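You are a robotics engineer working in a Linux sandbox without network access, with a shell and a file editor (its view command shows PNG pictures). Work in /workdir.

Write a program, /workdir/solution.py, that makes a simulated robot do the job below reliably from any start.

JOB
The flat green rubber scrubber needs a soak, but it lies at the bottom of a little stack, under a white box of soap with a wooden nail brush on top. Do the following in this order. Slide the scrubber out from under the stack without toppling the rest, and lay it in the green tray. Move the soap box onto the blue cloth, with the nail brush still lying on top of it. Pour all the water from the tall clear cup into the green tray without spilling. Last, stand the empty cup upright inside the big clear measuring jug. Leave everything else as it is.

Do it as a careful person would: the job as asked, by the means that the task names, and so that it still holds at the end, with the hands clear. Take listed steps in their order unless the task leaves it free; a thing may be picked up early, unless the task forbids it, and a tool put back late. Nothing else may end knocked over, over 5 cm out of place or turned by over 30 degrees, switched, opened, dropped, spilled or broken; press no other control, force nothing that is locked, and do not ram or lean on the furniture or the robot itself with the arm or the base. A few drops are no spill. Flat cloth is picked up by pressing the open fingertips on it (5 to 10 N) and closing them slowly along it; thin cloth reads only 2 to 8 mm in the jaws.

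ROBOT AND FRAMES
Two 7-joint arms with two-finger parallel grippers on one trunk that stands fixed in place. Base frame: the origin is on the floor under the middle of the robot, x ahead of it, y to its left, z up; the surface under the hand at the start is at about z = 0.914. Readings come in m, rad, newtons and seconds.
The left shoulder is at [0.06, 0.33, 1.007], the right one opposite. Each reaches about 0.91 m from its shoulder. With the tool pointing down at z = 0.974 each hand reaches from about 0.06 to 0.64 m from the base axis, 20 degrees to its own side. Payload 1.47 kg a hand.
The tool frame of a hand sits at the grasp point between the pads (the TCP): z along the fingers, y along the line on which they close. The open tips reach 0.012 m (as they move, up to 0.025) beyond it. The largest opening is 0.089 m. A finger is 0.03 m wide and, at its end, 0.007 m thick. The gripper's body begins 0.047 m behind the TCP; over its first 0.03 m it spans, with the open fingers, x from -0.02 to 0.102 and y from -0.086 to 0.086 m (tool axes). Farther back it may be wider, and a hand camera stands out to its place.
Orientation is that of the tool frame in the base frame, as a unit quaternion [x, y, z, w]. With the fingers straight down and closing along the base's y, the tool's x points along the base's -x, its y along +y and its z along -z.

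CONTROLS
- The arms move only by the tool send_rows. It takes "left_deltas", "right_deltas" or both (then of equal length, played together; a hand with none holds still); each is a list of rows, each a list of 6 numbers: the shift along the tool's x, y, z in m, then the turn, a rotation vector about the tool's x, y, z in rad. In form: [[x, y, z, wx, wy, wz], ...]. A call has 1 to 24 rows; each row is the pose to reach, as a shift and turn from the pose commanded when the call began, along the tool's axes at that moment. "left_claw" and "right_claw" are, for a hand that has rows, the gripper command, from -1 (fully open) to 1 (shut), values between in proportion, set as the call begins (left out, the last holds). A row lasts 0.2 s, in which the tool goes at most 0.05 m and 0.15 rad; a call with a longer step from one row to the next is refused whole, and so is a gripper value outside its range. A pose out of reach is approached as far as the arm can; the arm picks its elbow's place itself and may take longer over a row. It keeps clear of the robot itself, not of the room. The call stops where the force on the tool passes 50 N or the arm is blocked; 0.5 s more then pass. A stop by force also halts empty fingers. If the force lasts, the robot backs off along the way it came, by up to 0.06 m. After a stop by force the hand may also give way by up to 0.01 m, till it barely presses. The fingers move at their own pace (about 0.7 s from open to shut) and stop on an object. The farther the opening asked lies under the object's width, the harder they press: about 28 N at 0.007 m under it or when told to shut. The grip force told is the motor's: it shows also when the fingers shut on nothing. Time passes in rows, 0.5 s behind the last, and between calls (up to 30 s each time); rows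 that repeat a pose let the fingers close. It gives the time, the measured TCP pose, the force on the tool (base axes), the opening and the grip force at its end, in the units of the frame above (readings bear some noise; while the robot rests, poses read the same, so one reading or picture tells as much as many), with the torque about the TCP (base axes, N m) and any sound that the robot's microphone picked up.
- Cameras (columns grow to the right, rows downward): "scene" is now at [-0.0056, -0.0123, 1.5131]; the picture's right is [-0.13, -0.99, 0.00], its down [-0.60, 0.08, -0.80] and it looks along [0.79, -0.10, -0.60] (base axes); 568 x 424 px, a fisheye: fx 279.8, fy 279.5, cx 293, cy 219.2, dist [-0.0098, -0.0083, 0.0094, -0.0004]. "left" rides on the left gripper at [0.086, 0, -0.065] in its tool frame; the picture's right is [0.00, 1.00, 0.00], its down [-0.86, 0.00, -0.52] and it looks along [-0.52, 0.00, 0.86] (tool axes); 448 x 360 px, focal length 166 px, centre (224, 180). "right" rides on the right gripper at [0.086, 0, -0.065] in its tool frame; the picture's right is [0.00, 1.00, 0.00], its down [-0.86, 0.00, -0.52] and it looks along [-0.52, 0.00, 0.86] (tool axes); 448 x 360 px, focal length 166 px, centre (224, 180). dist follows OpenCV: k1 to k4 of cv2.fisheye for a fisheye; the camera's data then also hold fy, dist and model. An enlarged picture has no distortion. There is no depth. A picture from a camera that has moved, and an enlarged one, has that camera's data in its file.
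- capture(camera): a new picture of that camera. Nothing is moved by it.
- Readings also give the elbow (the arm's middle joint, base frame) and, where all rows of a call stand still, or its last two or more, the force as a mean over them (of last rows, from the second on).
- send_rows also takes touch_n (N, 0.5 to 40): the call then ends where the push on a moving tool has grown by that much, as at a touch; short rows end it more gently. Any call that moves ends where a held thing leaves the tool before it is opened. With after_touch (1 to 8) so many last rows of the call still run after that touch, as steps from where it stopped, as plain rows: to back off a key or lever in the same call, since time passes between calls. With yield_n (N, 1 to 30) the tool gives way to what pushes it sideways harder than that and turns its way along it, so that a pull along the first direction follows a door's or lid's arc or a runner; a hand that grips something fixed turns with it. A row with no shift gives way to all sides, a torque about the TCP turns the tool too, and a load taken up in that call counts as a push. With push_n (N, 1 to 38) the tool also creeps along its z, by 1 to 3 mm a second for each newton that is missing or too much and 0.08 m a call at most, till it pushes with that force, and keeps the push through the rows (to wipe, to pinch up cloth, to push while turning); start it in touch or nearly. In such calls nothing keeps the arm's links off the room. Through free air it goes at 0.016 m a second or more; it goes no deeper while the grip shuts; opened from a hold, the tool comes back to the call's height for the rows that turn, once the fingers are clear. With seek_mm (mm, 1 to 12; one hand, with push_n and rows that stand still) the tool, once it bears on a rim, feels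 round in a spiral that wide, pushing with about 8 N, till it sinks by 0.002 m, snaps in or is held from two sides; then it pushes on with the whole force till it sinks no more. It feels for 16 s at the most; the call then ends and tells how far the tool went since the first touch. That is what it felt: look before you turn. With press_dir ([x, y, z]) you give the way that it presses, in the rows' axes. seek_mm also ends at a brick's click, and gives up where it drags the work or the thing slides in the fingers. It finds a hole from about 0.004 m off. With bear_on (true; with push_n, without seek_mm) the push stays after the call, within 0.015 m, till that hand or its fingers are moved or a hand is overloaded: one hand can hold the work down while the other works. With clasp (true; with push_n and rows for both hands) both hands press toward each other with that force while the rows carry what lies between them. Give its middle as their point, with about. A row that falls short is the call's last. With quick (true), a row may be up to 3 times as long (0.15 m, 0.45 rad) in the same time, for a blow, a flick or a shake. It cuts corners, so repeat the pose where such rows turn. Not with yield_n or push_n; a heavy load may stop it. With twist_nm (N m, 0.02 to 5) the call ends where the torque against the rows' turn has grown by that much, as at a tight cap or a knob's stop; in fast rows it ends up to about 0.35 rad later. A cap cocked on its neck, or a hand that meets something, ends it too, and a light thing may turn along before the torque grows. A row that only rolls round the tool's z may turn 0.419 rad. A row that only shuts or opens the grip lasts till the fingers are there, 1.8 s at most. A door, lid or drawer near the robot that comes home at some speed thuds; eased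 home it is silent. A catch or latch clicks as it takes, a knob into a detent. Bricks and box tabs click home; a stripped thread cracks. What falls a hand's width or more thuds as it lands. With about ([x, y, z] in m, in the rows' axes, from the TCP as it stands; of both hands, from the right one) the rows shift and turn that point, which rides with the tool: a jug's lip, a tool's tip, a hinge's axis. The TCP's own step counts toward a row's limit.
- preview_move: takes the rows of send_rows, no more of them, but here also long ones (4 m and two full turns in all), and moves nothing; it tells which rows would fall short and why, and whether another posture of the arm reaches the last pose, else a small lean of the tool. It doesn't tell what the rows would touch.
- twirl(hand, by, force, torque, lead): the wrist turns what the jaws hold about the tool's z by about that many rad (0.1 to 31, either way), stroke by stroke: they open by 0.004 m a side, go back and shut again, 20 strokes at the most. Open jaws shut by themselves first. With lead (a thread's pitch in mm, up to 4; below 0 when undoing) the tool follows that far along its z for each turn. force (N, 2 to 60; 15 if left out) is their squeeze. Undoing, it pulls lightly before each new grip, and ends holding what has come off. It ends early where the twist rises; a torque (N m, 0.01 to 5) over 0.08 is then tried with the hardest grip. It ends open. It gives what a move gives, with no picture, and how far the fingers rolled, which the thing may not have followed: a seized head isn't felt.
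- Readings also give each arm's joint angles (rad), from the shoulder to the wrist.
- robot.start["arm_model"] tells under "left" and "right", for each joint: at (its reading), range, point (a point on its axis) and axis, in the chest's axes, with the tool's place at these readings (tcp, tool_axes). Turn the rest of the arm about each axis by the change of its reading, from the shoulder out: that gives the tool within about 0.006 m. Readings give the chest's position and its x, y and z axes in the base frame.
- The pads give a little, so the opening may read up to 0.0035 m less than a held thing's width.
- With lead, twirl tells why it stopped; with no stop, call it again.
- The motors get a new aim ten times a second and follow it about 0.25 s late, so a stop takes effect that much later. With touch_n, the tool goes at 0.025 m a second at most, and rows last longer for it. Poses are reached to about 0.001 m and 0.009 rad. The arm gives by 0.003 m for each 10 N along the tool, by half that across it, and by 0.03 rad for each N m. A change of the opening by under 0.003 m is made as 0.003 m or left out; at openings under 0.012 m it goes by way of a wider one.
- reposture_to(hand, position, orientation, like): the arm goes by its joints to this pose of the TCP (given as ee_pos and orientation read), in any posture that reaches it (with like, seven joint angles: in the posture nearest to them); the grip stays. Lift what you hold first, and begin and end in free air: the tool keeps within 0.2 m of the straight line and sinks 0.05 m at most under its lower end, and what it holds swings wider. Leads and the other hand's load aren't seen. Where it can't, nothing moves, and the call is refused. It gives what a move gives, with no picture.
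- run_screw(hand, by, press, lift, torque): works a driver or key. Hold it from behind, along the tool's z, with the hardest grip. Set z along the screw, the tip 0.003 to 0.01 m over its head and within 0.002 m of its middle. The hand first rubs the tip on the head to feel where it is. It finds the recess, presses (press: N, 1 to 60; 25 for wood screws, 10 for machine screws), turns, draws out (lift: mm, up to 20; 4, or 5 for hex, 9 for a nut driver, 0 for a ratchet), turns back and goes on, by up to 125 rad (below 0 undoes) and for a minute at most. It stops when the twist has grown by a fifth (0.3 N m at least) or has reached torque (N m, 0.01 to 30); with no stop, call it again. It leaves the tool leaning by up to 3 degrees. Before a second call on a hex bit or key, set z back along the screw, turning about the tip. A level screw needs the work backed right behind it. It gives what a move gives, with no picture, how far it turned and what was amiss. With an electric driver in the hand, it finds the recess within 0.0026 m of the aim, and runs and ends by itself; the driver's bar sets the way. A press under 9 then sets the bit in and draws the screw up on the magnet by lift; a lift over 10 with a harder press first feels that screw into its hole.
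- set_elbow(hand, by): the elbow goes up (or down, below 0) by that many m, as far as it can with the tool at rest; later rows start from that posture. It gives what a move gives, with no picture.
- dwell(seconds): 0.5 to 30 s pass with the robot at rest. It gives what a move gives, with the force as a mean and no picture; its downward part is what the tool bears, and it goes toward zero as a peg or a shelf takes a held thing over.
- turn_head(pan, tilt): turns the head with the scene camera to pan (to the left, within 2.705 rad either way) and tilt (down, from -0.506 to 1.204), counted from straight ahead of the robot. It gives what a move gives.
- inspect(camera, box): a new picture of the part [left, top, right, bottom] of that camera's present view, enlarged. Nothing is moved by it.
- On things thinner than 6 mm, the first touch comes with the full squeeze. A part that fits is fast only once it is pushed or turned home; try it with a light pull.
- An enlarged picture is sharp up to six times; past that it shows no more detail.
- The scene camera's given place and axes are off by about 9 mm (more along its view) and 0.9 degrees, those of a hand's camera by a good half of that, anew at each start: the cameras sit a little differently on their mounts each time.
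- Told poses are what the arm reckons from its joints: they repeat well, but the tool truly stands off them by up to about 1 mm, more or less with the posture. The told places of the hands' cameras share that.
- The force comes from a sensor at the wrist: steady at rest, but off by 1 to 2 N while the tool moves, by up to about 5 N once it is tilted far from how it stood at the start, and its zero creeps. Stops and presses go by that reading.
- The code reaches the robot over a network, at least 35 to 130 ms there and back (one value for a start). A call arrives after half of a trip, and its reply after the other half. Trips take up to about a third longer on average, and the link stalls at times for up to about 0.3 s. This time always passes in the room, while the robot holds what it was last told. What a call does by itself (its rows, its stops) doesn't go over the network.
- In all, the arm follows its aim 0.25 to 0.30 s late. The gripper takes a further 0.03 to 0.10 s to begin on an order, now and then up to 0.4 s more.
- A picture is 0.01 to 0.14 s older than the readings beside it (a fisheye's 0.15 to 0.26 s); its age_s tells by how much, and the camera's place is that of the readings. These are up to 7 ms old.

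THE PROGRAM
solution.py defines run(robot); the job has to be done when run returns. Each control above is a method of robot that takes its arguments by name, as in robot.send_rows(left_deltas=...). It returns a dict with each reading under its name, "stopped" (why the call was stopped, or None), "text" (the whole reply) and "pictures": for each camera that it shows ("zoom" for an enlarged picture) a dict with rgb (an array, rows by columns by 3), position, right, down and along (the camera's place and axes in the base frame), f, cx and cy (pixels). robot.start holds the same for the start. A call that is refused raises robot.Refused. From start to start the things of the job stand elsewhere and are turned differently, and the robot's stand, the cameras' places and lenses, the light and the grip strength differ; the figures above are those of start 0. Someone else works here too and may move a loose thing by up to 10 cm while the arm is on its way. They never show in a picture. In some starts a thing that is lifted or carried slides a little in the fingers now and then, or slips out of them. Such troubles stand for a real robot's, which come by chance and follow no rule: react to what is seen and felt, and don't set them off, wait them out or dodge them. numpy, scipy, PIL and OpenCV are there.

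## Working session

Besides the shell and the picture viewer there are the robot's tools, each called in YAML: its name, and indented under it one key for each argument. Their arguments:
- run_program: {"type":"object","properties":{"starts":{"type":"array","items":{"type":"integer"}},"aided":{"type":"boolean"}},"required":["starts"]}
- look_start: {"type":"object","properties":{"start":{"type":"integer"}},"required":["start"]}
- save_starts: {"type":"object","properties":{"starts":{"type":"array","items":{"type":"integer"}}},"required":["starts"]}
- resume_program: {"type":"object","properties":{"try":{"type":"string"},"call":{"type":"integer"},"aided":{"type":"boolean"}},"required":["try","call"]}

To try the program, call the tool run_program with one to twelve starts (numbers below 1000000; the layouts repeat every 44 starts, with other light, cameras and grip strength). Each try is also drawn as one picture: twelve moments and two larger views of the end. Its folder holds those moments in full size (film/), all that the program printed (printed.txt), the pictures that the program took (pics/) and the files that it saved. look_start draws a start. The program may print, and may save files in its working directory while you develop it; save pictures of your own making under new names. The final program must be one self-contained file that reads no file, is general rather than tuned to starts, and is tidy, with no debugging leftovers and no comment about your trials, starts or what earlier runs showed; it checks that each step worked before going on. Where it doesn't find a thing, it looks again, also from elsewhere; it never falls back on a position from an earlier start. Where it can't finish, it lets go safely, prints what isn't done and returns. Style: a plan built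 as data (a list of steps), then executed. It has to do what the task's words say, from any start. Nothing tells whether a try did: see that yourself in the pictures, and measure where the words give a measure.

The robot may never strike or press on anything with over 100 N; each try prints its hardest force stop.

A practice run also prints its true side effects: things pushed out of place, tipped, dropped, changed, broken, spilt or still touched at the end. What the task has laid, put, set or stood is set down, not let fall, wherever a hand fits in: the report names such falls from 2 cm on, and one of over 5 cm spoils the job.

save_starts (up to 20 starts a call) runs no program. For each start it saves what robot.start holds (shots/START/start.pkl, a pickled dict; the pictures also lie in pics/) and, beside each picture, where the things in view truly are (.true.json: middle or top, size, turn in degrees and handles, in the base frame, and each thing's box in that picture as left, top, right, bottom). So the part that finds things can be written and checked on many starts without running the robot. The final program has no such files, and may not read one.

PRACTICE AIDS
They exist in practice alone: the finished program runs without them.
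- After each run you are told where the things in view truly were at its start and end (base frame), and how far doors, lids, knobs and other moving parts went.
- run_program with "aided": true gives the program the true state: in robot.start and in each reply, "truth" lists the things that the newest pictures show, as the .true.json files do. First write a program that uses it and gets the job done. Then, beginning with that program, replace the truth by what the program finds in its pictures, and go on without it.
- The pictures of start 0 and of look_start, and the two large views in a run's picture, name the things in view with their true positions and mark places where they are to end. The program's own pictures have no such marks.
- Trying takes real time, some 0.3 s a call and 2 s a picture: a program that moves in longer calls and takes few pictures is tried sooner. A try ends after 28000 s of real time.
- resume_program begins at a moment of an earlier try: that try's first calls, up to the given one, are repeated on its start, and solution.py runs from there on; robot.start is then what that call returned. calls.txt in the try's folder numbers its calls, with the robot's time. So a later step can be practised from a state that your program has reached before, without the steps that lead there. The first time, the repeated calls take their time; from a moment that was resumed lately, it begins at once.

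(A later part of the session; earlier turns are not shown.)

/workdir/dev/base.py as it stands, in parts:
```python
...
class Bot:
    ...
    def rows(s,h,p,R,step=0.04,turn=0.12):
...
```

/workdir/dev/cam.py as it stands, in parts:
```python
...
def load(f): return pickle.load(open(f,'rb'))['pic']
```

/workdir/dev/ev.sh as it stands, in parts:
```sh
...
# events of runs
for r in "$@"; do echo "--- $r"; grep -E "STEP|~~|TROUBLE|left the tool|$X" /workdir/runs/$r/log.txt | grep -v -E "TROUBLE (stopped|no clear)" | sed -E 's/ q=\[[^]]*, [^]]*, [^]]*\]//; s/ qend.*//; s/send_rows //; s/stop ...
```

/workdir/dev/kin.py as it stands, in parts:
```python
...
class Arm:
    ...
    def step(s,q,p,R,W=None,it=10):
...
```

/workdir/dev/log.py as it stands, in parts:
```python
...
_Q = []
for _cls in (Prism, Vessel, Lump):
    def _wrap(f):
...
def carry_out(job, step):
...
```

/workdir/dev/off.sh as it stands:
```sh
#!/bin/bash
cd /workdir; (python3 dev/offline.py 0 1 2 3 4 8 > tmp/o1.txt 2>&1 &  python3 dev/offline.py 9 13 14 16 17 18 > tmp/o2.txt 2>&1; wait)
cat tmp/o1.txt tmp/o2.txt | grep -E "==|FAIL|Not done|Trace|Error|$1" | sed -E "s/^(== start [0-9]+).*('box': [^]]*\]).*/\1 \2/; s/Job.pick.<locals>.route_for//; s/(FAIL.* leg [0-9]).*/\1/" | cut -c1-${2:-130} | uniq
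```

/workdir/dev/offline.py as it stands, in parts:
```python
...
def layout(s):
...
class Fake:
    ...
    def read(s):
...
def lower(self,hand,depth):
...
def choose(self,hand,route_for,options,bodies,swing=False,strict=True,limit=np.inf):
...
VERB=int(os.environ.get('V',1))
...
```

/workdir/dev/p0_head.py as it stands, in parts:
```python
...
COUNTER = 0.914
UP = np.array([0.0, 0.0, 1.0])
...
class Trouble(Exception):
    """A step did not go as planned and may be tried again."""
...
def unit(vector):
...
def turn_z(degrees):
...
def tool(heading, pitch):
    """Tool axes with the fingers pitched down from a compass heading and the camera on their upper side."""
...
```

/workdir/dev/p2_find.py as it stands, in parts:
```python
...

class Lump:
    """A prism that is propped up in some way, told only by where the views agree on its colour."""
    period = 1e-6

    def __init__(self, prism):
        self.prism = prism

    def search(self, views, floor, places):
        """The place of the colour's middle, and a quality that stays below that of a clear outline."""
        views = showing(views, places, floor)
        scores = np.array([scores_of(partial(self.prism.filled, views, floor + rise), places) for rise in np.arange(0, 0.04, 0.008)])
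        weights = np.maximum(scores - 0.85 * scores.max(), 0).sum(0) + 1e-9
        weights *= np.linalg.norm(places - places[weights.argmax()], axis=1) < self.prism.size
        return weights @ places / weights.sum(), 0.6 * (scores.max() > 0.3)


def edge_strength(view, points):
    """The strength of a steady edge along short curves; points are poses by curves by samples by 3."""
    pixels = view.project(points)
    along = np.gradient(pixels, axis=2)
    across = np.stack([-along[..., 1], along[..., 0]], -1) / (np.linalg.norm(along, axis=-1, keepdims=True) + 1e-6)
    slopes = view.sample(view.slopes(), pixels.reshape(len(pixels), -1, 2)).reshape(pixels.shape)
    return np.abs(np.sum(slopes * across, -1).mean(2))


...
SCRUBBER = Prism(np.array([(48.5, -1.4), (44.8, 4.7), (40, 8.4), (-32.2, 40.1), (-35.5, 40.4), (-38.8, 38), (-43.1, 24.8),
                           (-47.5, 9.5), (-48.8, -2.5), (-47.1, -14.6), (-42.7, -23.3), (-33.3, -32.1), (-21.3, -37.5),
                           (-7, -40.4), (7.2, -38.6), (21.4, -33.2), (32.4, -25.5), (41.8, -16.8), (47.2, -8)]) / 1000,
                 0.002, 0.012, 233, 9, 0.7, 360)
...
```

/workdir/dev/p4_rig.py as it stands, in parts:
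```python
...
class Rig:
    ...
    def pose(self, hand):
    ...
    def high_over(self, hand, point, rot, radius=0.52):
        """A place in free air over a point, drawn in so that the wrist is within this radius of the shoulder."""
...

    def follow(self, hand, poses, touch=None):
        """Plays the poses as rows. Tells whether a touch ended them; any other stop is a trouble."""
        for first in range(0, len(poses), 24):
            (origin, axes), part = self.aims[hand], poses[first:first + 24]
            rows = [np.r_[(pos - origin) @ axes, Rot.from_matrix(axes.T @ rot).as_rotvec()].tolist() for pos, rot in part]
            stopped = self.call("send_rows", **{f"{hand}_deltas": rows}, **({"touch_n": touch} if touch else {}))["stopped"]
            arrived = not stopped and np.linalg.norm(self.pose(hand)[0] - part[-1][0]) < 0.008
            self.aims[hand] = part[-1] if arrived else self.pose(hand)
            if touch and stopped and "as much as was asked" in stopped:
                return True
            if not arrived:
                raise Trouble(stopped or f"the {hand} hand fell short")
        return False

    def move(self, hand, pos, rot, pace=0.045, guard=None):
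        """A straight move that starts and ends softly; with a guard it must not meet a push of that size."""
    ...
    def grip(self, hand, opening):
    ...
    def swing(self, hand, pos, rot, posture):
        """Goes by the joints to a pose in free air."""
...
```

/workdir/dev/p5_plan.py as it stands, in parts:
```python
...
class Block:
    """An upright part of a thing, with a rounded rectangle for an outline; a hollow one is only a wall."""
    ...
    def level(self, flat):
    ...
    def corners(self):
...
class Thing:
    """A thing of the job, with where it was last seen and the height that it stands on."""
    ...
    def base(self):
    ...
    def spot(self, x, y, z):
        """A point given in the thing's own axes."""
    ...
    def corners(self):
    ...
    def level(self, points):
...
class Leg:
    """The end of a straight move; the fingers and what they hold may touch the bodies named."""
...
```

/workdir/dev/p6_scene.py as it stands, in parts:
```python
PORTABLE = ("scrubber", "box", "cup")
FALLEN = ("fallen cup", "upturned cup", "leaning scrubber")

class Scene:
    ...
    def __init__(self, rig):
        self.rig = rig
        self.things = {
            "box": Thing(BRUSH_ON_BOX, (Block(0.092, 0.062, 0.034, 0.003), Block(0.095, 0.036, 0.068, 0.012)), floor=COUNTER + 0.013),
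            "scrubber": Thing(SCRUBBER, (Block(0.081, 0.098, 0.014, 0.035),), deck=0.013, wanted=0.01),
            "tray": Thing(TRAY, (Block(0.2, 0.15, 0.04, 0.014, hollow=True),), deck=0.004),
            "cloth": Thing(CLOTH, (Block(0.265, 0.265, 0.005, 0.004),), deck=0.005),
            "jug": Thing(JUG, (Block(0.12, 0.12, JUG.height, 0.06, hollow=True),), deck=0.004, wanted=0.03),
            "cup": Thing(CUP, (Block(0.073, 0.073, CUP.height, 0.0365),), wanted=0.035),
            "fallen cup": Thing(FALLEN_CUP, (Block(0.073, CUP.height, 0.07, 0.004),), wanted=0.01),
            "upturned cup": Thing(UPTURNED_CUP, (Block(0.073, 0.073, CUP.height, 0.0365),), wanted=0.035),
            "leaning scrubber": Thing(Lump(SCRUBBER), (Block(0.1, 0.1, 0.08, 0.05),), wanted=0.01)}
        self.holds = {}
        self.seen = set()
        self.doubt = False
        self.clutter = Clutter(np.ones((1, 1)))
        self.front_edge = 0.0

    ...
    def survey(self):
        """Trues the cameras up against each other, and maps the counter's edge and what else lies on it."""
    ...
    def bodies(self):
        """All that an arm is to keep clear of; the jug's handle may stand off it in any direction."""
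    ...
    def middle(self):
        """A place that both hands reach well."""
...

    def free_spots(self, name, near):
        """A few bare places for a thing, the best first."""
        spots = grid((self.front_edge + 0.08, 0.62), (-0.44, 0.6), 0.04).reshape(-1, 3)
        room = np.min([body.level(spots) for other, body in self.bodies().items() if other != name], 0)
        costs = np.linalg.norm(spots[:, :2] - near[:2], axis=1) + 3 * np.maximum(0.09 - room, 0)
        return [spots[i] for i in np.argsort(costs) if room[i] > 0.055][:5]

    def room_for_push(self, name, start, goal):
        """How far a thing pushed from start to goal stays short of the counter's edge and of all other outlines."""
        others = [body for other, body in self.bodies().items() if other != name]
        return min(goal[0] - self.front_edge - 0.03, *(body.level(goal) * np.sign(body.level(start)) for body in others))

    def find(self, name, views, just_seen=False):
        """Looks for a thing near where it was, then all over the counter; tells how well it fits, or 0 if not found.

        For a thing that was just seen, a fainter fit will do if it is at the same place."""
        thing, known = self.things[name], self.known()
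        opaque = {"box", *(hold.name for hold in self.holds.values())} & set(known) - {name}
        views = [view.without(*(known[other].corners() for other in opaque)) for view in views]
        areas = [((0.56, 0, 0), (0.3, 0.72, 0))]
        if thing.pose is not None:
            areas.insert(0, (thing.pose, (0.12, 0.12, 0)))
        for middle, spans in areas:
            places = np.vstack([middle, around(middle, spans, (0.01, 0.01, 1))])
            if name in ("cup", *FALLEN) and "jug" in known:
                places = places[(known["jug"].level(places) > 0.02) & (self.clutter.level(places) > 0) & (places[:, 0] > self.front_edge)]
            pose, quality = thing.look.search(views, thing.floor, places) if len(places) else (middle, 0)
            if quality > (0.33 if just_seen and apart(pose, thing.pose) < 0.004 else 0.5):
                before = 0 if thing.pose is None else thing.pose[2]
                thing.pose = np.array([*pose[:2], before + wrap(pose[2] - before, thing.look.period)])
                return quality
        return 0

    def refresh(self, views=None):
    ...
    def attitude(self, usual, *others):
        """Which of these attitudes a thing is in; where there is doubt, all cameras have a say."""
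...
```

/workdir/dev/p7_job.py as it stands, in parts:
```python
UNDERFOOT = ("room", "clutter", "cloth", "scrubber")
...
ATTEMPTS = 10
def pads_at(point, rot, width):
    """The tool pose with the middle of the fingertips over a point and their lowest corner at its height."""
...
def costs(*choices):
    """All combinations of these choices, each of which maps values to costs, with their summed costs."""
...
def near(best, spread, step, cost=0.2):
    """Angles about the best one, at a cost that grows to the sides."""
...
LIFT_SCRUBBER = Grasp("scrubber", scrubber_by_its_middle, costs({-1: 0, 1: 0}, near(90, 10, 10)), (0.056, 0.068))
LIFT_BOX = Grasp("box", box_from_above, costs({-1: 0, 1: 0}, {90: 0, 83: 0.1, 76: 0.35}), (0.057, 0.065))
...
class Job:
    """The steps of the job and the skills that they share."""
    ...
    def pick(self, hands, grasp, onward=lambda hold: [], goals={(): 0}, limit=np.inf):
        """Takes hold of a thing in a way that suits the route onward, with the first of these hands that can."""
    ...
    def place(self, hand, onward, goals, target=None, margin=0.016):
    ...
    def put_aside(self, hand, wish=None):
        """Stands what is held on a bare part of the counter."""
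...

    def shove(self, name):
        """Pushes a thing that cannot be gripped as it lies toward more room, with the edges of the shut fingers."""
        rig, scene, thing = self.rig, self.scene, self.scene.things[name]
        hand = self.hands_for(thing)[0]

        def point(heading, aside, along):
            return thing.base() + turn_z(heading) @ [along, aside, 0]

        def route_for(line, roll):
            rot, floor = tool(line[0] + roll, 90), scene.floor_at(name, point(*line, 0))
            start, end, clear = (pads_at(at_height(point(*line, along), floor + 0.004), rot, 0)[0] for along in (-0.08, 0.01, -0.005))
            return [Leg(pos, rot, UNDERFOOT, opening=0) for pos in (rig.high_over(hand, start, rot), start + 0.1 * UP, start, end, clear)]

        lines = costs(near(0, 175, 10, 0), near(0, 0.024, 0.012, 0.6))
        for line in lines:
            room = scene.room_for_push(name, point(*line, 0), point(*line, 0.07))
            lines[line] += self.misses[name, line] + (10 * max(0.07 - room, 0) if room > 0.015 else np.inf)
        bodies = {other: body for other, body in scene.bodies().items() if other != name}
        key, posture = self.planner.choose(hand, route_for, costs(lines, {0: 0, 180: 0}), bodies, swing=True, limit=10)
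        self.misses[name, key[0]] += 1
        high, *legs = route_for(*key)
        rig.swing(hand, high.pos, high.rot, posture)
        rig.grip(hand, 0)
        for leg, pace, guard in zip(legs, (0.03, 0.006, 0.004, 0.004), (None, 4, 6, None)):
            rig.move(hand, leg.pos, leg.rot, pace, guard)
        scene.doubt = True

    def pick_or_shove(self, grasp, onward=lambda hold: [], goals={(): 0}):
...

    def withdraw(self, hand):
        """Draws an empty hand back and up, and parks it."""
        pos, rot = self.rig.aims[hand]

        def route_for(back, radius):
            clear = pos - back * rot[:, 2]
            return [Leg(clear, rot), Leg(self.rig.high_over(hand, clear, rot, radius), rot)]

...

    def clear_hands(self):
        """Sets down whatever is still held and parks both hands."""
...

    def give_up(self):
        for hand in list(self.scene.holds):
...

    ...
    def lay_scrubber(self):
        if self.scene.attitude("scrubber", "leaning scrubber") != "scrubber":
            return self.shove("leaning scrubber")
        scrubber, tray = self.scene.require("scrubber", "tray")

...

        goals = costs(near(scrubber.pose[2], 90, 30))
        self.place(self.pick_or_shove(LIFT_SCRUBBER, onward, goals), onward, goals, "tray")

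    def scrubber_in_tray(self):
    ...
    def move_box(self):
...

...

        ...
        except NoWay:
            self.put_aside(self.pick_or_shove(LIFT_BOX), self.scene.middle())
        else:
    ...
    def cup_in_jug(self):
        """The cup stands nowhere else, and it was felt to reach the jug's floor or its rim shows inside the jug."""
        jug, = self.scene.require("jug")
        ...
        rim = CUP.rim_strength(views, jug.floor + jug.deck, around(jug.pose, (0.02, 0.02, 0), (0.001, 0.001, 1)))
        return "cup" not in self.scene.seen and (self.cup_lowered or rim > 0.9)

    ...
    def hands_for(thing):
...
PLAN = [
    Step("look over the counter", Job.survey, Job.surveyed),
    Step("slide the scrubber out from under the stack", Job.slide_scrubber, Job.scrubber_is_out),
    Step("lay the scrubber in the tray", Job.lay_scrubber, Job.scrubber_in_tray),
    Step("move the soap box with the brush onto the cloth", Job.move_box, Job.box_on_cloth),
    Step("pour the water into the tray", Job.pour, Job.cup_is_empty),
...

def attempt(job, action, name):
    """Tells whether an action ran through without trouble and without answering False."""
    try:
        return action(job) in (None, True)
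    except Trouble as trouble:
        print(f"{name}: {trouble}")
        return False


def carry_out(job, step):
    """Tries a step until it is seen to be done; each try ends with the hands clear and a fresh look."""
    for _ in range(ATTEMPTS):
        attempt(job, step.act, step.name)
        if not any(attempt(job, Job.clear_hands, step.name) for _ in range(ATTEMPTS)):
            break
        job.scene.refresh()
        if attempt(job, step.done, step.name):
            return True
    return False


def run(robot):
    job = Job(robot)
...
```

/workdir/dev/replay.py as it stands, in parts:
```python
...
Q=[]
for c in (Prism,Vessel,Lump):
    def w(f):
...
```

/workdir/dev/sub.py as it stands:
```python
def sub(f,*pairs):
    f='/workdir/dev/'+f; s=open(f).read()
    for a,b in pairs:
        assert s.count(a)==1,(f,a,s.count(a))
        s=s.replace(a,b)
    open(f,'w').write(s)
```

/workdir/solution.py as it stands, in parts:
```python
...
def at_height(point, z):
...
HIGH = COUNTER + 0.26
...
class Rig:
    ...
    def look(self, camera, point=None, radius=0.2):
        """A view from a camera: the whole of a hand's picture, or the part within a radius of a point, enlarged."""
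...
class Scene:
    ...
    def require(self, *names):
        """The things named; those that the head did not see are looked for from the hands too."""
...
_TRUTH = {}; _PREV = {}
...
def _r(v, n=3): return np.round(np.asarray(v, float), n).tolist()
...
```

```bash
cd /workdir; ls -ld --time-style=+%H:%M runs/02[6-9]* runs/03* | awk '{print $6,$7}' | tr '\n' ';'; echo; grep -E "~~ truth (scr|tray)|plan .* shove|TROUBLE the (left|right)|STEP|find leaning.*, [0-9]+, [0-9]+, [0-9]+, [0-9]+, [0-9]+\]|PLANFAIL" runs/035_start49/log.txt | sed -E 's/ qend.*//; s/np.float..//g; s/v\[[^]]*\]//; s/~~ truth ([a-z]+) .* -> /\1 /' | cut -c1-120 | head -70
```

```text
18:29 runs/026_start20;18:23 runs/026_start21;18:34 runs/026_start22;18:25 runs/026_start23;18:23 runs/026_start24;18:23 runs/026_start25;19:17 runs/027_start22;19:22 runs/028_start22;20:10 runs/030_start103;19:46 runs/030_start49;19:46 runs/030_start56;19:47 runs/030_start63;19:56 runs/030_start66;19:48 runs/030_start91;19:48 runs/030_start98;19:53 runs/030_start99;20:13 runs/031_start45;20:31 runs/032_start49;20:40 runs/033_start49;20:51 runs/034_start49;01:13 runs/035_start49;
== STEP look over the counter
  scrubber [0.481, 0.044, 0.954, -17.0, 71.0]
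  scrubber [0.476, 0.026, 0.954, 166.0, 92.0]
  scrubber [0.481, 0.028, 0.952, -76.0, 90.0]
== STEP lay the scrubber in the tray
  find leaning scrubber  ok [0.48, 0.028, -0.424] q=[(0.6)] err [-0.5, 0.1] 0.0 0.1s
  plan left shove [[25.0, -0.012], 0] c=0.70 6895/31680 326.6s {}
  scrubber [0.492, 0.035, 0.952, -74.0, 90.0]
  !! TROUBLE the left hand met something
  tray [0.435, 0.141, 0.934, 114.0, 0.0]
  find leaning scrubber  ok [0.486, 0.036, 0.0] q=[(0.6)] err [-5.6, 1.4] 0.0 0.2s
  plan left shove [[-155.0, 0.0], 180] c=0.35 7523/31680 614.3s {}
  scrubber [0.434, 0.015, 0.952, 264.0, 90.0]
  tray [0.426, 0.157, 0.934, 116.0, 0.0]
  find leaning scrubber  ok [0.429, 0.016, 0.0] q=[(0.6)] err [-4.5, 0.7] 0.0 0.1s
  plan left shove [[5.0, 0.0], 0] c=0.07 7888/31680 374.8s {}
  scrubber [0.487, 0.02, 0.952, 265.0, 90.0]
  !! TROUBLE the left hand met something
  tray [0.425, 0.164, 0.934, 115.0, 0.0]
  find leaning scrubber  ok [0.48, 0.023, 0.0] q=[(0.6)] err [-6.9, 3.4] 0.0 0.1s
  plan left shove [[-145.0, 0.0], 180] c=0.09 7807/31680 288.1s {}
  scrubber [0.469, -0.008, 0.953, 206.0, 97.0]
  find leaning scrubber  ok [0.468, -0.004, 0.0] q=[(0.6)] err [-3.0, 3.1] 0.0 0.1s
  plan right shove [[45.0, 0.0], 0] c=0.05 6663/31680 375.3s {}
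  scrubber [0.499, 0.019, 0.953, -78.0, 80.0]
  scrubber [0.494, 0.014, 0.952, 225.0, 90.0]
  find leaning scrubber  ok [0.489, 0.019, 0.0] q=[(0.6)] err [-5.1, 4.9] 0.0 0.1s
  plan left shove [[-165.0, 0.0], 180] c=0.08 7799/31680 406.7s {}
  scrubber [0.46, 0.0, 0.952, 180.0, 93.0]
  find leaning scrubber  ok [0.458, 0.006, -78.547] q=[(0.6)] err [-3.9, 4.9] 0.0 0.1s
  plan left shove [[-5.0, 0.0], 0] c=0.07 7910/31680 356.7s {}
  scrubber [0.521, 0.022, 0.921, -72.0, 0.0]
  find leaning scrubber  ok [0.511, 0.025, -71.97] q=[(0.6)] err [-10.3, 2.7] 0.0 0.1s
  scrubber [0.475, 0.015, 0.921, 262.0, 0.0]
  tray [0.422, 0.172, 0.934, 114.0, 0.0]
== STEP lay the scrubber in the tray
  find leaning scrubber  ok [0.47, 0.022, -97.988] q=[(0.6)] err [-4.7, 7.1] 0.0 0.1s
  scrubber [0.481, 0.101, 0.938, 253.0, 67.0]
== STEP lay the scrubber in the tray
  find leaning scrubber  ok [0.486, 0.106, -101.074] q=[(0.6)] err [5.1, 4.6] 0.0 0.1s
  plan left shove [[25.0, -0.024], 0] c=1.02 7731/31680 424.8s {}
  scrubber [0.545, 0.129, 0.937, -62.0, 90.0]
  tray [0.411, 0.192, 0.934, 117.0, 0.0]
  find leaning scrubber  ok [0.551, 0.13, 0.0] q=[(0.6)] err [6.1, 1.4] 0.0 0.1s
  plan left shove [[-125.0, 0.0], 180] c=0.08 8111/31680 394.2s {}
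  scrubber [0.513, 0.091, 0.938, -60.0, 98.0]
  scrubber [0.512, 0.095, 0.937, -77.0, 90.0]
  tray [0.403, 0.199, 0.934, 121.0, 0.0]
  find leaning scrubber  ok [0.517, 0.095, 0.0] q=[(0.6)] err [5.0, -0.4] 0.0 0.1s
  plan left shove [[-135.0, 0.0], 180] c=0.08 8360/31680 347.6s {}
  scrubber [0.467, 0.077, 0.937, 244.0, 90.0]
  find leaning scrubber  ok [0.472, 0.075, 0.0] q=[(0.6)] err [4.6, -2.4] 0.0 0.1s
  plan left shove [[-155.0, 0.012000000000000004], 180] c=0.38 8519/31680 885.3s {}
  scrubber [0.434, 0.061, 0.937, 175.0, 90.0]
  find leaning scrubber  ok [0.433, 0.06, 109.035] q=[(0.6)] err [-1.2, -1.0] 0.0 0.2s
  plan left shove [[15.0, 0.0], 0] c=0.46 8473/31680 826.8s {}
  scrubber [0.466, 0.061, 0.937, 154.0, 85.0]
  find leaning scrubber  ok [0.465, 0.052, 118.685] q=[(0.6)] err [-1.7, -7.3] 0.0 0.1s
  plan left shove [[25.0, 0.0], 0] c=0.31 8580/31680 1065.4s {}
  scrubber [0.498, 0.065, 0.937, 174.0, 87.0]
  find leaning scrubber  ok [0.497, 0.057, 122.743] q=[(0.6)] err [0.3, -7.4] 0.0 0.2s
  plan left shove [[-15.0, 0.0], 0] c=0.06 8600/31680 1236.9s {}
  scrubber [0.53, 0.06, 0.937, 170.0, 90.0]
  find leaning scrubber  ok [0.527, 0.05, 118.585] q=[(0.6)] err [-2.8, -9.7] 0.0 0.1s
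  plan left shove [[-45.0, 0.0], 0] c=0.05 8437/31680 1095.8s {}
  scrubber [0.558, 0.047, 0.938, 158.0, 80.0]
  scrubber [0.554, 0.047, 0.937, 177.0, 90.0]
  scrubber [0.566, 0.054, 0.937, 156.0, 89.0]
  find leaning scrubber  ok [0.559, 0.05, 0.0] q=[(0.6)] err [-6.0, -5.0] 0.0 0.2s
  plan left shove [[-35.0, 0.0], 0] c=0.06 7714/31680 557.5s {}
```

```bash
cd /workdir/dev; mkdir -p old; cp p2_find.py p6_scene.py p7_job.py old/; python3 - <<'EOF'
from sub import sub
import re
def cut(f,a,b):
    s=open(f).read(); i=s.index(a); j=s.index(b,i); open(f,'w').write(s[:i]+s[j:])
cut('p2_find.py','class Lump:','def edge_strength')
cut('p6_scene.py','    def room_for_push','    def find(')
cut('p7_job.py','    def shove(','    def withdraw(')
sub('p6_scene.py',
('FALLEN = ("fallen cup", "upturned cup", "leaning scrubber")','FALLEN = ("fallen cup", "upturned cup")'),
(''',
            "leaning scrubber": Thing(Lump(SCRUBBER), (Block(0.1, 0.1, 0.08, 0.05),), wanted=0.01)}''','}'),
('''    def free_spots(self, name, near):''','''    def room(self, name, points):
        """The level distance from these points to anything but the thing named."""
        return np.min([body.level(points) for other, body in self.bodies().items() if other != name], 0)

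    def free_spots(self, name, near):'''),
('room = np.min([body.level(spots) for other, body in self.bodies().items() if other != name], 0)','room = self.room(name, spots)'))
sub('p4_rig.py',
('''    def follow(self, hand, poses, touch=None):
        """Plays the poses as rows. Tells whether a touch ended them; any other stop is a trouble."""
''','''    def follow(self, hand, poses, touch=None, push=None):
        """Plays the poses as rows. Tells whether a touch ended them; any other stop is a trouble."""
        feel = {name: force for name, force in (("touch_n", touch), ("push_n", push)) if force}
'''),
('**({"touch_n": touch} if touch else {}))','**feel)'))
sub('p7_job.py',
('''        if self.scene.attitude("scrubber", "leaning scrubber") != "scrubber":
            return self.shove("leaning scrubber")
''',''),
('''        self.place(self.pick_or_shove(LIFT_SCRUBBER, onward, goals), onward, goals, "tray")
''','''        try:
            hand = self.pick(self.hands_for(scrubber), LIFT_SCRUBBER, onward, goals)
        except NoWay:
            self.drag(self.hands_for(scrubber)[0], "scrubber")
        else:
            self.place(hand, onward, goals, "tray")
'''),
('self.put_aside(self.pick_or_shove(LIFT_BOX), self.scene.middle())','self.put_aside(self.pick(self.hands_for(box), LIFT_BOX), self.scene.middle())'),
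('''    def withdraw(self, hand):''','''    def drag(self, hand, name):
        """Draws a flat thing that cannot be gripped where it lies into the open, with the shut fingertips pressed on it."""
        rig, scene, thing = self.rig, self.scene, self.scene.things[name]
        ways = np.array([0.045 * turn_z(bearing)[:, 0] for bearing in range(0, 360, 15)])
        ends = thing.base() + ways
        way = ways[np.minimum(scene.room(name, ends), ends[:, 0] - scene.front_edge - 0.02).argmax()]

        def route_for(heading):
            top, rot = pads_at(thing.spot(0, 0, thing.deck), tool(heading, 90), 0)
            stops = rig.high_over(hand, top, rot), top + 0.06 * UP, top, top + way
            return [Leg(pos, rot, UNDERFOOT, opening=0) for pos in stops]

        heading, posture = self.planner.choose(hand, route_for, costs(near(0, 90, 30, 0.1)), scene.bodies(), swing=True)
        high, above, top, _ = route_for(*heading)
        rig.swing(hand, high.pos, high.rot, posture)
        rig.grip(hand, 0)
        rig.move(hand, above.pos, above.rot)
        rig.move(hand, top.pos + 0.015 * UP, top.rot, 0.006, guard=4)
        if not rig.lower(hand, 0.021):
            raise Trouble(f"the {name} is not under the fingers")
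        pos, rot = rig.aims[hand]
        rig.follow(hand, [(pos + part * way, rot) for part in np.linspace(0, 1, 24)], push=5)

    def withdraw(self, hand):'''))
EOF
sed -i 's/for _cls in (Prism, Vessel, Lump):/for _cls in (Prism, Vessel):/' log.py; sed -i 's/for c in (Prism,Vessel,Lump):/for c in (Prism,Vessel):/' replay.py
cat > t12.py <<'EOF'
"""scrubber flat right beside the tray / box: is there a pick or a drag?"""
import sys; a=sys.argv; sys.argv=a[:1]
exec(open('/workdir/dev/offline.py').read().split("if __name__")[0]); VERB=0
_drag=Job.drag
def drag(self,hand,name):
    t=time.time(); _drag(self,hand,name); s=self.scene.things[name]; s.pose[:2]=self.rig.aims[hand][0][:2]; print('   dragged to',s.pose.round(3),f'{time.time()-t:.1f}s')
Job.drag=drag
for s in map(int,a[1:]):
    CUR=layout(s); EDGE=CUR[0]['box'][0]-0.2
    job=Job(Fake(pickle.load(open(f'/workdir/shots/{s}/start.pkl','rb')))); job.survey(); job.scene.refresh(); T=job.scene.things
    T['box'].pose[0]+=0.024; T['box'].floor=COUNTER; p=np.array([EDGE+.1,T['box'].pose[1],0.]); T['scrubber'].pose=p
    while T['tray'].level(T['scrubber'].corners()).min()>0.003: p[:2]+=0.002*unit(T['tray'].pose[:2]-p[:2])
    print('== start',s,p.round(3)); t=time.time(); ATTEMPTS=3; print(carry_out(job,PLAN[2]),f'{time.time()-t:.0f}s')
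EOF
timeout 400 python3 t12.py 0 2 3 8 9 14 2>&1 | grep -v FAIL | cut -c1-150
```

```text
== start 0 [ 0.432 -0.025  0.   ]
   dragged to [ 0.42  -0.068  0.   ] 0.3s
True 3s
== start 2 [0.468 0.071 0.   ]
   dragged to [0.468 0.026 0.   ] 0.3s
True 3s
== start 3 [ 0.449 -0.055  0.   ]
   dragged to [ 0.427 -0.094  0.   ] 0.3s
True 3s
== start 8 [ 0.413 -0.095  0.   ]
   dragged to [ 0.413 -0.14   0.   ] 0.2s
True 3s
== start 9 [ 0.452 -0.067  0.   ]
   dragged to [ 0.44  -0.111  0.   ] 0.2s
True 3s
== start 14 [0.491 0.007 0.   ]
   dragged to [ 0.468 -0.032  0.   ] 0.3s
True 3s
```

```bash
cd /workdir/dev; python3 - <<'EOF'
from sub import sub
sub('p7_job.py',
('''np.linspace(0, 1, 24)], push=5)
''','''np.linspace(0, 1, 24)], push=5)
        rig.move(hand, above.pos + way, rot)
'''))
s=open('p7_job.py').read(); i=s.index('def attempt(job')
s=s[:i]+'''def attempt(job, action, name):
    """Tells whether an action ran through without any fault and without answering False."""
    try:
        return action(job) in (None, True)
    except Exception as fault:
        print(f"{name}: {fault}")
        return False


def carry_out(job, step):
    """Tries a step until it is seen to be done; each try ends with the hands clear and a fresh look."""
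    for _ in range(ATTEMPTS):
        attempt(job, step.act, step.name)
        if not any(attempt(job, Job.stand_back, step.name) for _ in range(ATTEMPTS)):
            break
        if attempt(job, step.done, step.name):
            return True
    return False


'''+s[s.index('def run(robot)'):]
open('p7_job.py','w').write(s)
sub('p7_job.py',('''    def give_up(self):''','''    def stand_back(self):
        self.clear_hands()
        self.scene.refresh()

    def give_up(self):'''))
EOF
cat > build.sh <<'EOF'
#!/bin/bash
# usage: build.sh [extra parts]; without extras the lines that only the logger needs are left out
cd /workdir/dev
python3 - "$@" <<'PY'
import sys
extra=sys.argv[1:]
s='\n\n\n'.join(open(p+'.py').read().strip('\n') for p in 'p0_head p1_camera p2_find p3_arm p4_rig p5_plan p6_scene p7_job'.split()+extra)+'\n'
if not extra: s=''.join(l for l in s.splitlines(True) if 'self.last =' not in l)
open('../solution.py','w').write(s)
PY
python3 -m py_compile ../solution.py && wc -l ../solution.py
EOF
cat > r3.py <<'EOF'
def _T(n="scrubber"):
    _JOB.rig.look("scene"); return _TRUTH[n]
def _exp(job):
    scene = job.scene
    scrubber, tray = scene.require("scrubber", "tray")
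    rig = job.rig; top, rot = pads_at(scrubber.spot(0, 0, 0.013), tool(0, 90), 0); start = scrubber.base()
    while tray.level(scrubber.corners()).min() > -0.002: scrubber.pose[:2] += 0.002 * unit(tray.pose[:2] - scrubber.pose[:2])
    way = scrubber.base() - start
    rig.move("right", at_height(top, HIGH), rot); rig.grip("right", 0); rig.move("right", top + 0.015 * UP, rot); rig.lower("right", 0.021)
    pos = rig.aims["right"][0]; rig.follow("right", [(pos + p * way, rot) for p in np.linspace(0, 1, 24)], push=5)
    rig.move("right", top + way + 0.06 * UP, rot); job.stand_back(); print("beside", _r(_T()), _r(tray.level(scrubber.corners()).min()))
    print(carry_out(job, PLAN[2]), _r(_T()))
ATTEMPTS = 3
def run(robot):
    job = Job(robot); carry_out(job, PLAN[0]); attempt(job, _exp, "exp")
EOF
timeout 100 python3 t12.py 0 2>&1 | grep -v FAIL | cut -c1-150; ./build.sh log r3
```

```text
== start 0 [ 0.432 -0.025  0.   ]
   dragged to [ 0.42  -0.068  0.   ] 0.2s
True 3s
1750 ../solution.py
```

resume_program:
  try: "030_start49"
  call: 92
  aided: true

```text
start 49: the program ran to its end; ended at 310 s after 94 calls; force stops 0; side effects: none; picture: runs/036_start49/film.png
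truly, at the start (base frame, m): silicone scrubber middle [0.5, -0.149, 0.921], turned -90.0 degrees; peg tray top [0.44, 0.121, 0.918], turned 29.0 degrees; soap box middle [0.509, -0.155, 0.944], turned -90.0 degrees; face cloth middle [0.731, 0.078, 0.917], its own corners [[0.596, 0.216, 0.918], [0.593, -0.046, 0.917], [0.858, -0.054, 0.916], [0.862, 0.209, 0.919]], 100% lying open; tall plastic cup middle [0.384, 0.46, 0.987], turned 138.0 degrees; peg tray middle [0.44, 0.121, 0.934], turned 29.0 degrees; jug top [0.46, -0.453, 0.918], turned 58.0 degrees; nail brush middle [0.509, -0.155, 0.978], turned -90.0 degrees; measuring jug middle [0.468, -0.441, 0.986], turned 58.0 degrees; striped sport socks middle [0.66, -0.15, 0.941]; striped sport socks middle [0.65, -0.27, 0.941]
truly, at the end (base frame, m): silicone scrubber middle [0.44, 0.121, 0.925], turned -97.0 degrees; peg tray top [0.44, 0.121, 0.918], turned 29.0 degrees; soap box middle [0.533, -0.155, 0.931], turned -103.0 degrees; face cloth middle [0.731, 0.078, 0.917], its own corners [[0.596, 0.216, 0.918], [0.593, -0.046, 0.917], [0.858, -0.054, 0.916], [0.862, 0.209, 0.919]], 100% lying open; tall plastic cup middle [0.384, 0.46, 0.987], turned 138.0 degrees; peg tray middle [0.44, 0.121, 0.934], turned 29.0 degrees; jug top [0.46, -0.453, 0.918], turned 58.0 degrees; measuring jug middle [0.468, -0.441, 0.986], turned 58.0 degrees; worn sponge middle [0.624, -0.505, 0.925]; sponge middle [0.66, 0.4, 0.93]; sink stopper middle [0.62, 0.28, 0.928], turned -90.0 degrees; striped sport socks middle [0.65, -0.27, 0.941]; nail brush middle [0.533, -0.155, 0.965], turned -103.0 degrees; powder scoop middle [0.77, -0.45, 0.935], turned -10.0 degrees; scrubbing brush middle [0.79, 0.383, 0.956], turned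 -82.0 degrees
truly, parts that move: tumble dryer program dial turns from 0 (shut) to 315 (open) degrees: 0 at the start, 0 to 0 on the way, 0 at the end; tumble dryer water tank slides from 0 (shut) to 200 (open) mm: 0 at the start, 0 to 0 on the way, 0 at the end; top drawer slides from 0 (shut) to 420 (open) mm: 0 at the start, 0 to 0 on the way, 0 at the end; kitchen scale tare button slides from 0 (shut) to 2 (open) mm: -0 at the start, -0 to -0 on the way, -0 at the end; tumble dryer start button slides from 0 (shut) to 2 (open) mm: -0 at the start, -0 to -0 on the way, -0 at the end; tumble dryer power button slides from 0 (shut) to 2 (open) mm: -0 at the start, -0 to -0 on the way, -0 at the end
beside [0.417, -0.082, 0.921, -6.0, 0.0] 0.054
True [0.44, 0.121, 0.925, -7.0, 0.0]
```

```bash
cd /workdir; sed -n '/edge/,$p' runs/036_start49/log.txt | sed -E 's/ q=\[[^]]*, [^]]*, [^]]*\]//; s/send_rows //' | grep -v find | cut -c1-150 | head -12
```

```text
  edge 0.3020000000000001
33 t=214.7 right 12r at [0.4137, -0.1417, 1.174] F[-0.3, -0.1, 0.0] w=0.0888 
34 t=216.2 right 1r at [0.4141, -0.1421, 1.1743] F[-0.3, 0.1, 0.1] w=0.0 
36 t=219.7 right 9r at [0.4135, -0.142, 0.9662] F[0.0, 0.3, 0.1] w=0.0 
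37 t=223.1 right 15r at [0.4142, -0.142, 0.9518] F[-0.1, -0.1, 1.0] w=0.0 stopped in row 14 (right hand): the force on the tool changed by as much as 
  ~~ truth scrubber [0.412, -0.142, 0.921, 0.0, 0.0] -> [0.417, -0.082, 0.921, -6.0, 0.0]
38 t=228.5 right 24r at [0.4255, -0.0224, 0.9458] F[-0.1, -0.1, 0.5] w=0.0 
39 t=229.9 right 4r at [0.425, -0.023, 1.0054] F[-0.3, 0.1, 0.2] w=0.0 
40 t=231.4 right 1r at [0.4254, -0.0228, 1.0058] F[-0.1, 0.3, 0.3] w=0.0888 
  plan right withdraw [0.08, 0.6] c=0.05 9/9 0.1s {} qend [0.24, 0.08, 0.5, 1.36, -0.04, 1.71, 0.73]
42 t=235.3 right 10r at [0.4251, -0.0226, 1.0858] F[0.1, -0.1, 0.4] w=0.0888 
43 t=236.9 right 5r at [0.425, -0.0225, 1.1685] F[0.0, 0.2, 0.3] w=0.0888 
```

```bash
cd /workdir/dev; python3 - <<'EOF'
from sub import sub
sub('p7_job.py',
('for part in np.linspace(0, 1, 24)], push=5)','for part in np.linspace(-0.3, 1, 24).clip(0)], push=5)'),
('''        """The cup stands nowhere else, and it was felt to reach the jug's floor or its rim shows inside the jug."""''',
'''        """Two of three signs: the cup stands nowhere else, it was felt to reach the jug's floor, its rim shows in the jug."""'''),
('return "cup" not in self.scene.seen and (self.cup_lowered or rim > 0.9)','return sum(("cup" not in self.scene.seen, self.cup_lowered, rim > 0.8)) >= 2'))
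EOF
cd ..; timeout 300 dev/off.sh '^[a-z].*: |done' | grep -v FAIL | tr '\n' ' ' | sed 's/==/\n/g' | cut -c1-200; dev/build.sh; python3 -m pyflakes solution.py 2>&1 | head; grep -n "self.last" solution.py; awk 'length>140' solution.py | wc -l; grep -n "#" solution.py
```

```text
 start 0 'box': [0.51, -0.16, 0.0] The job is done. 
 start 1 'box': [0.51, -0.1, 0.0] stand the cup in the jug: no clear way for the left hand stand the cup in the jug: no clear way for the left hand Not done: stand the cup in the jug; see that the scr
 start 2 'box': [0.56, -0.1, 0.0] The job is done. 
 start 3 'box': [0.51, -0.16, 0.0] The job is done. 
 start 4 'box': [0.56, -0.16, 0.0] The job is done. 
 start 8 'box': [0.51, -0.2, 0.0] The job is done. 
 start 9 'box': [0.51, -0.2, 0.0] The job is done. 
 start 13 'box': [0.46, -0.16, 0.0] The job is done. 
 start 14 'box': [0.56, -0.1, 0.0] The job is done. 
 start 16 'box': [0.51, -0.1, 0.0] The job is done. 
 start 17 'box': [0.51, -0.16, 0.0] The job is done. 
 start 18 'box': [0.56, -0.16, 0.0] The job is done. 
1641 ../solution.py
python3.13: No module named pyflakes
2
491:# Balls that cover the links of an arm that points straight up: link, place from the shoulder, radius.
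```

```bash
cd /workdir && wc -l solution.py && awk 'length>140 {print FILENAME": "FNR": "$0}' solution.py && ls runs | tail -5 && cat dev/build.sh
```

```text
1641 solution.py
solution.py: 919:         firm = {name: 0.28 if swing and name == "stretch" else 0 for name in wanted if strict and not (name in bodies and bodies[name].soft)}
solution.py: 1255:             return [Leg(rig.high_over(hand, hover, rot), rot), Leg(hover, rot), Leg(pos, rot, (grasp.name, *UNDERFOOT)), *onward(hold, *goal)]
032_start49
033_start49
034_start49
035_start49
036_start49
#!/bin/bash
# usage: build.sh [extra parts]; without extras the lines that only the logger needs are left out
cd /workdir/dev
python3 - "$@" <<'PY'
import sys
extra=sys.argv[1:]
s='\n\n\n'.join(open(p+'.py').read().strip('\n') for p in 'p0_head p1_camera p2_find p3_arm p4_rig p5_plan p6_scene p7_job'.split()+extra)+'\n'
if not extra: s=''.join(l for l in s.splitlines(True) if 'self.last =' not in l)
open('../solution.py','w').write(s)
PY
python3 -m py_compile ../solution.py && wc -l ../solution.py
```

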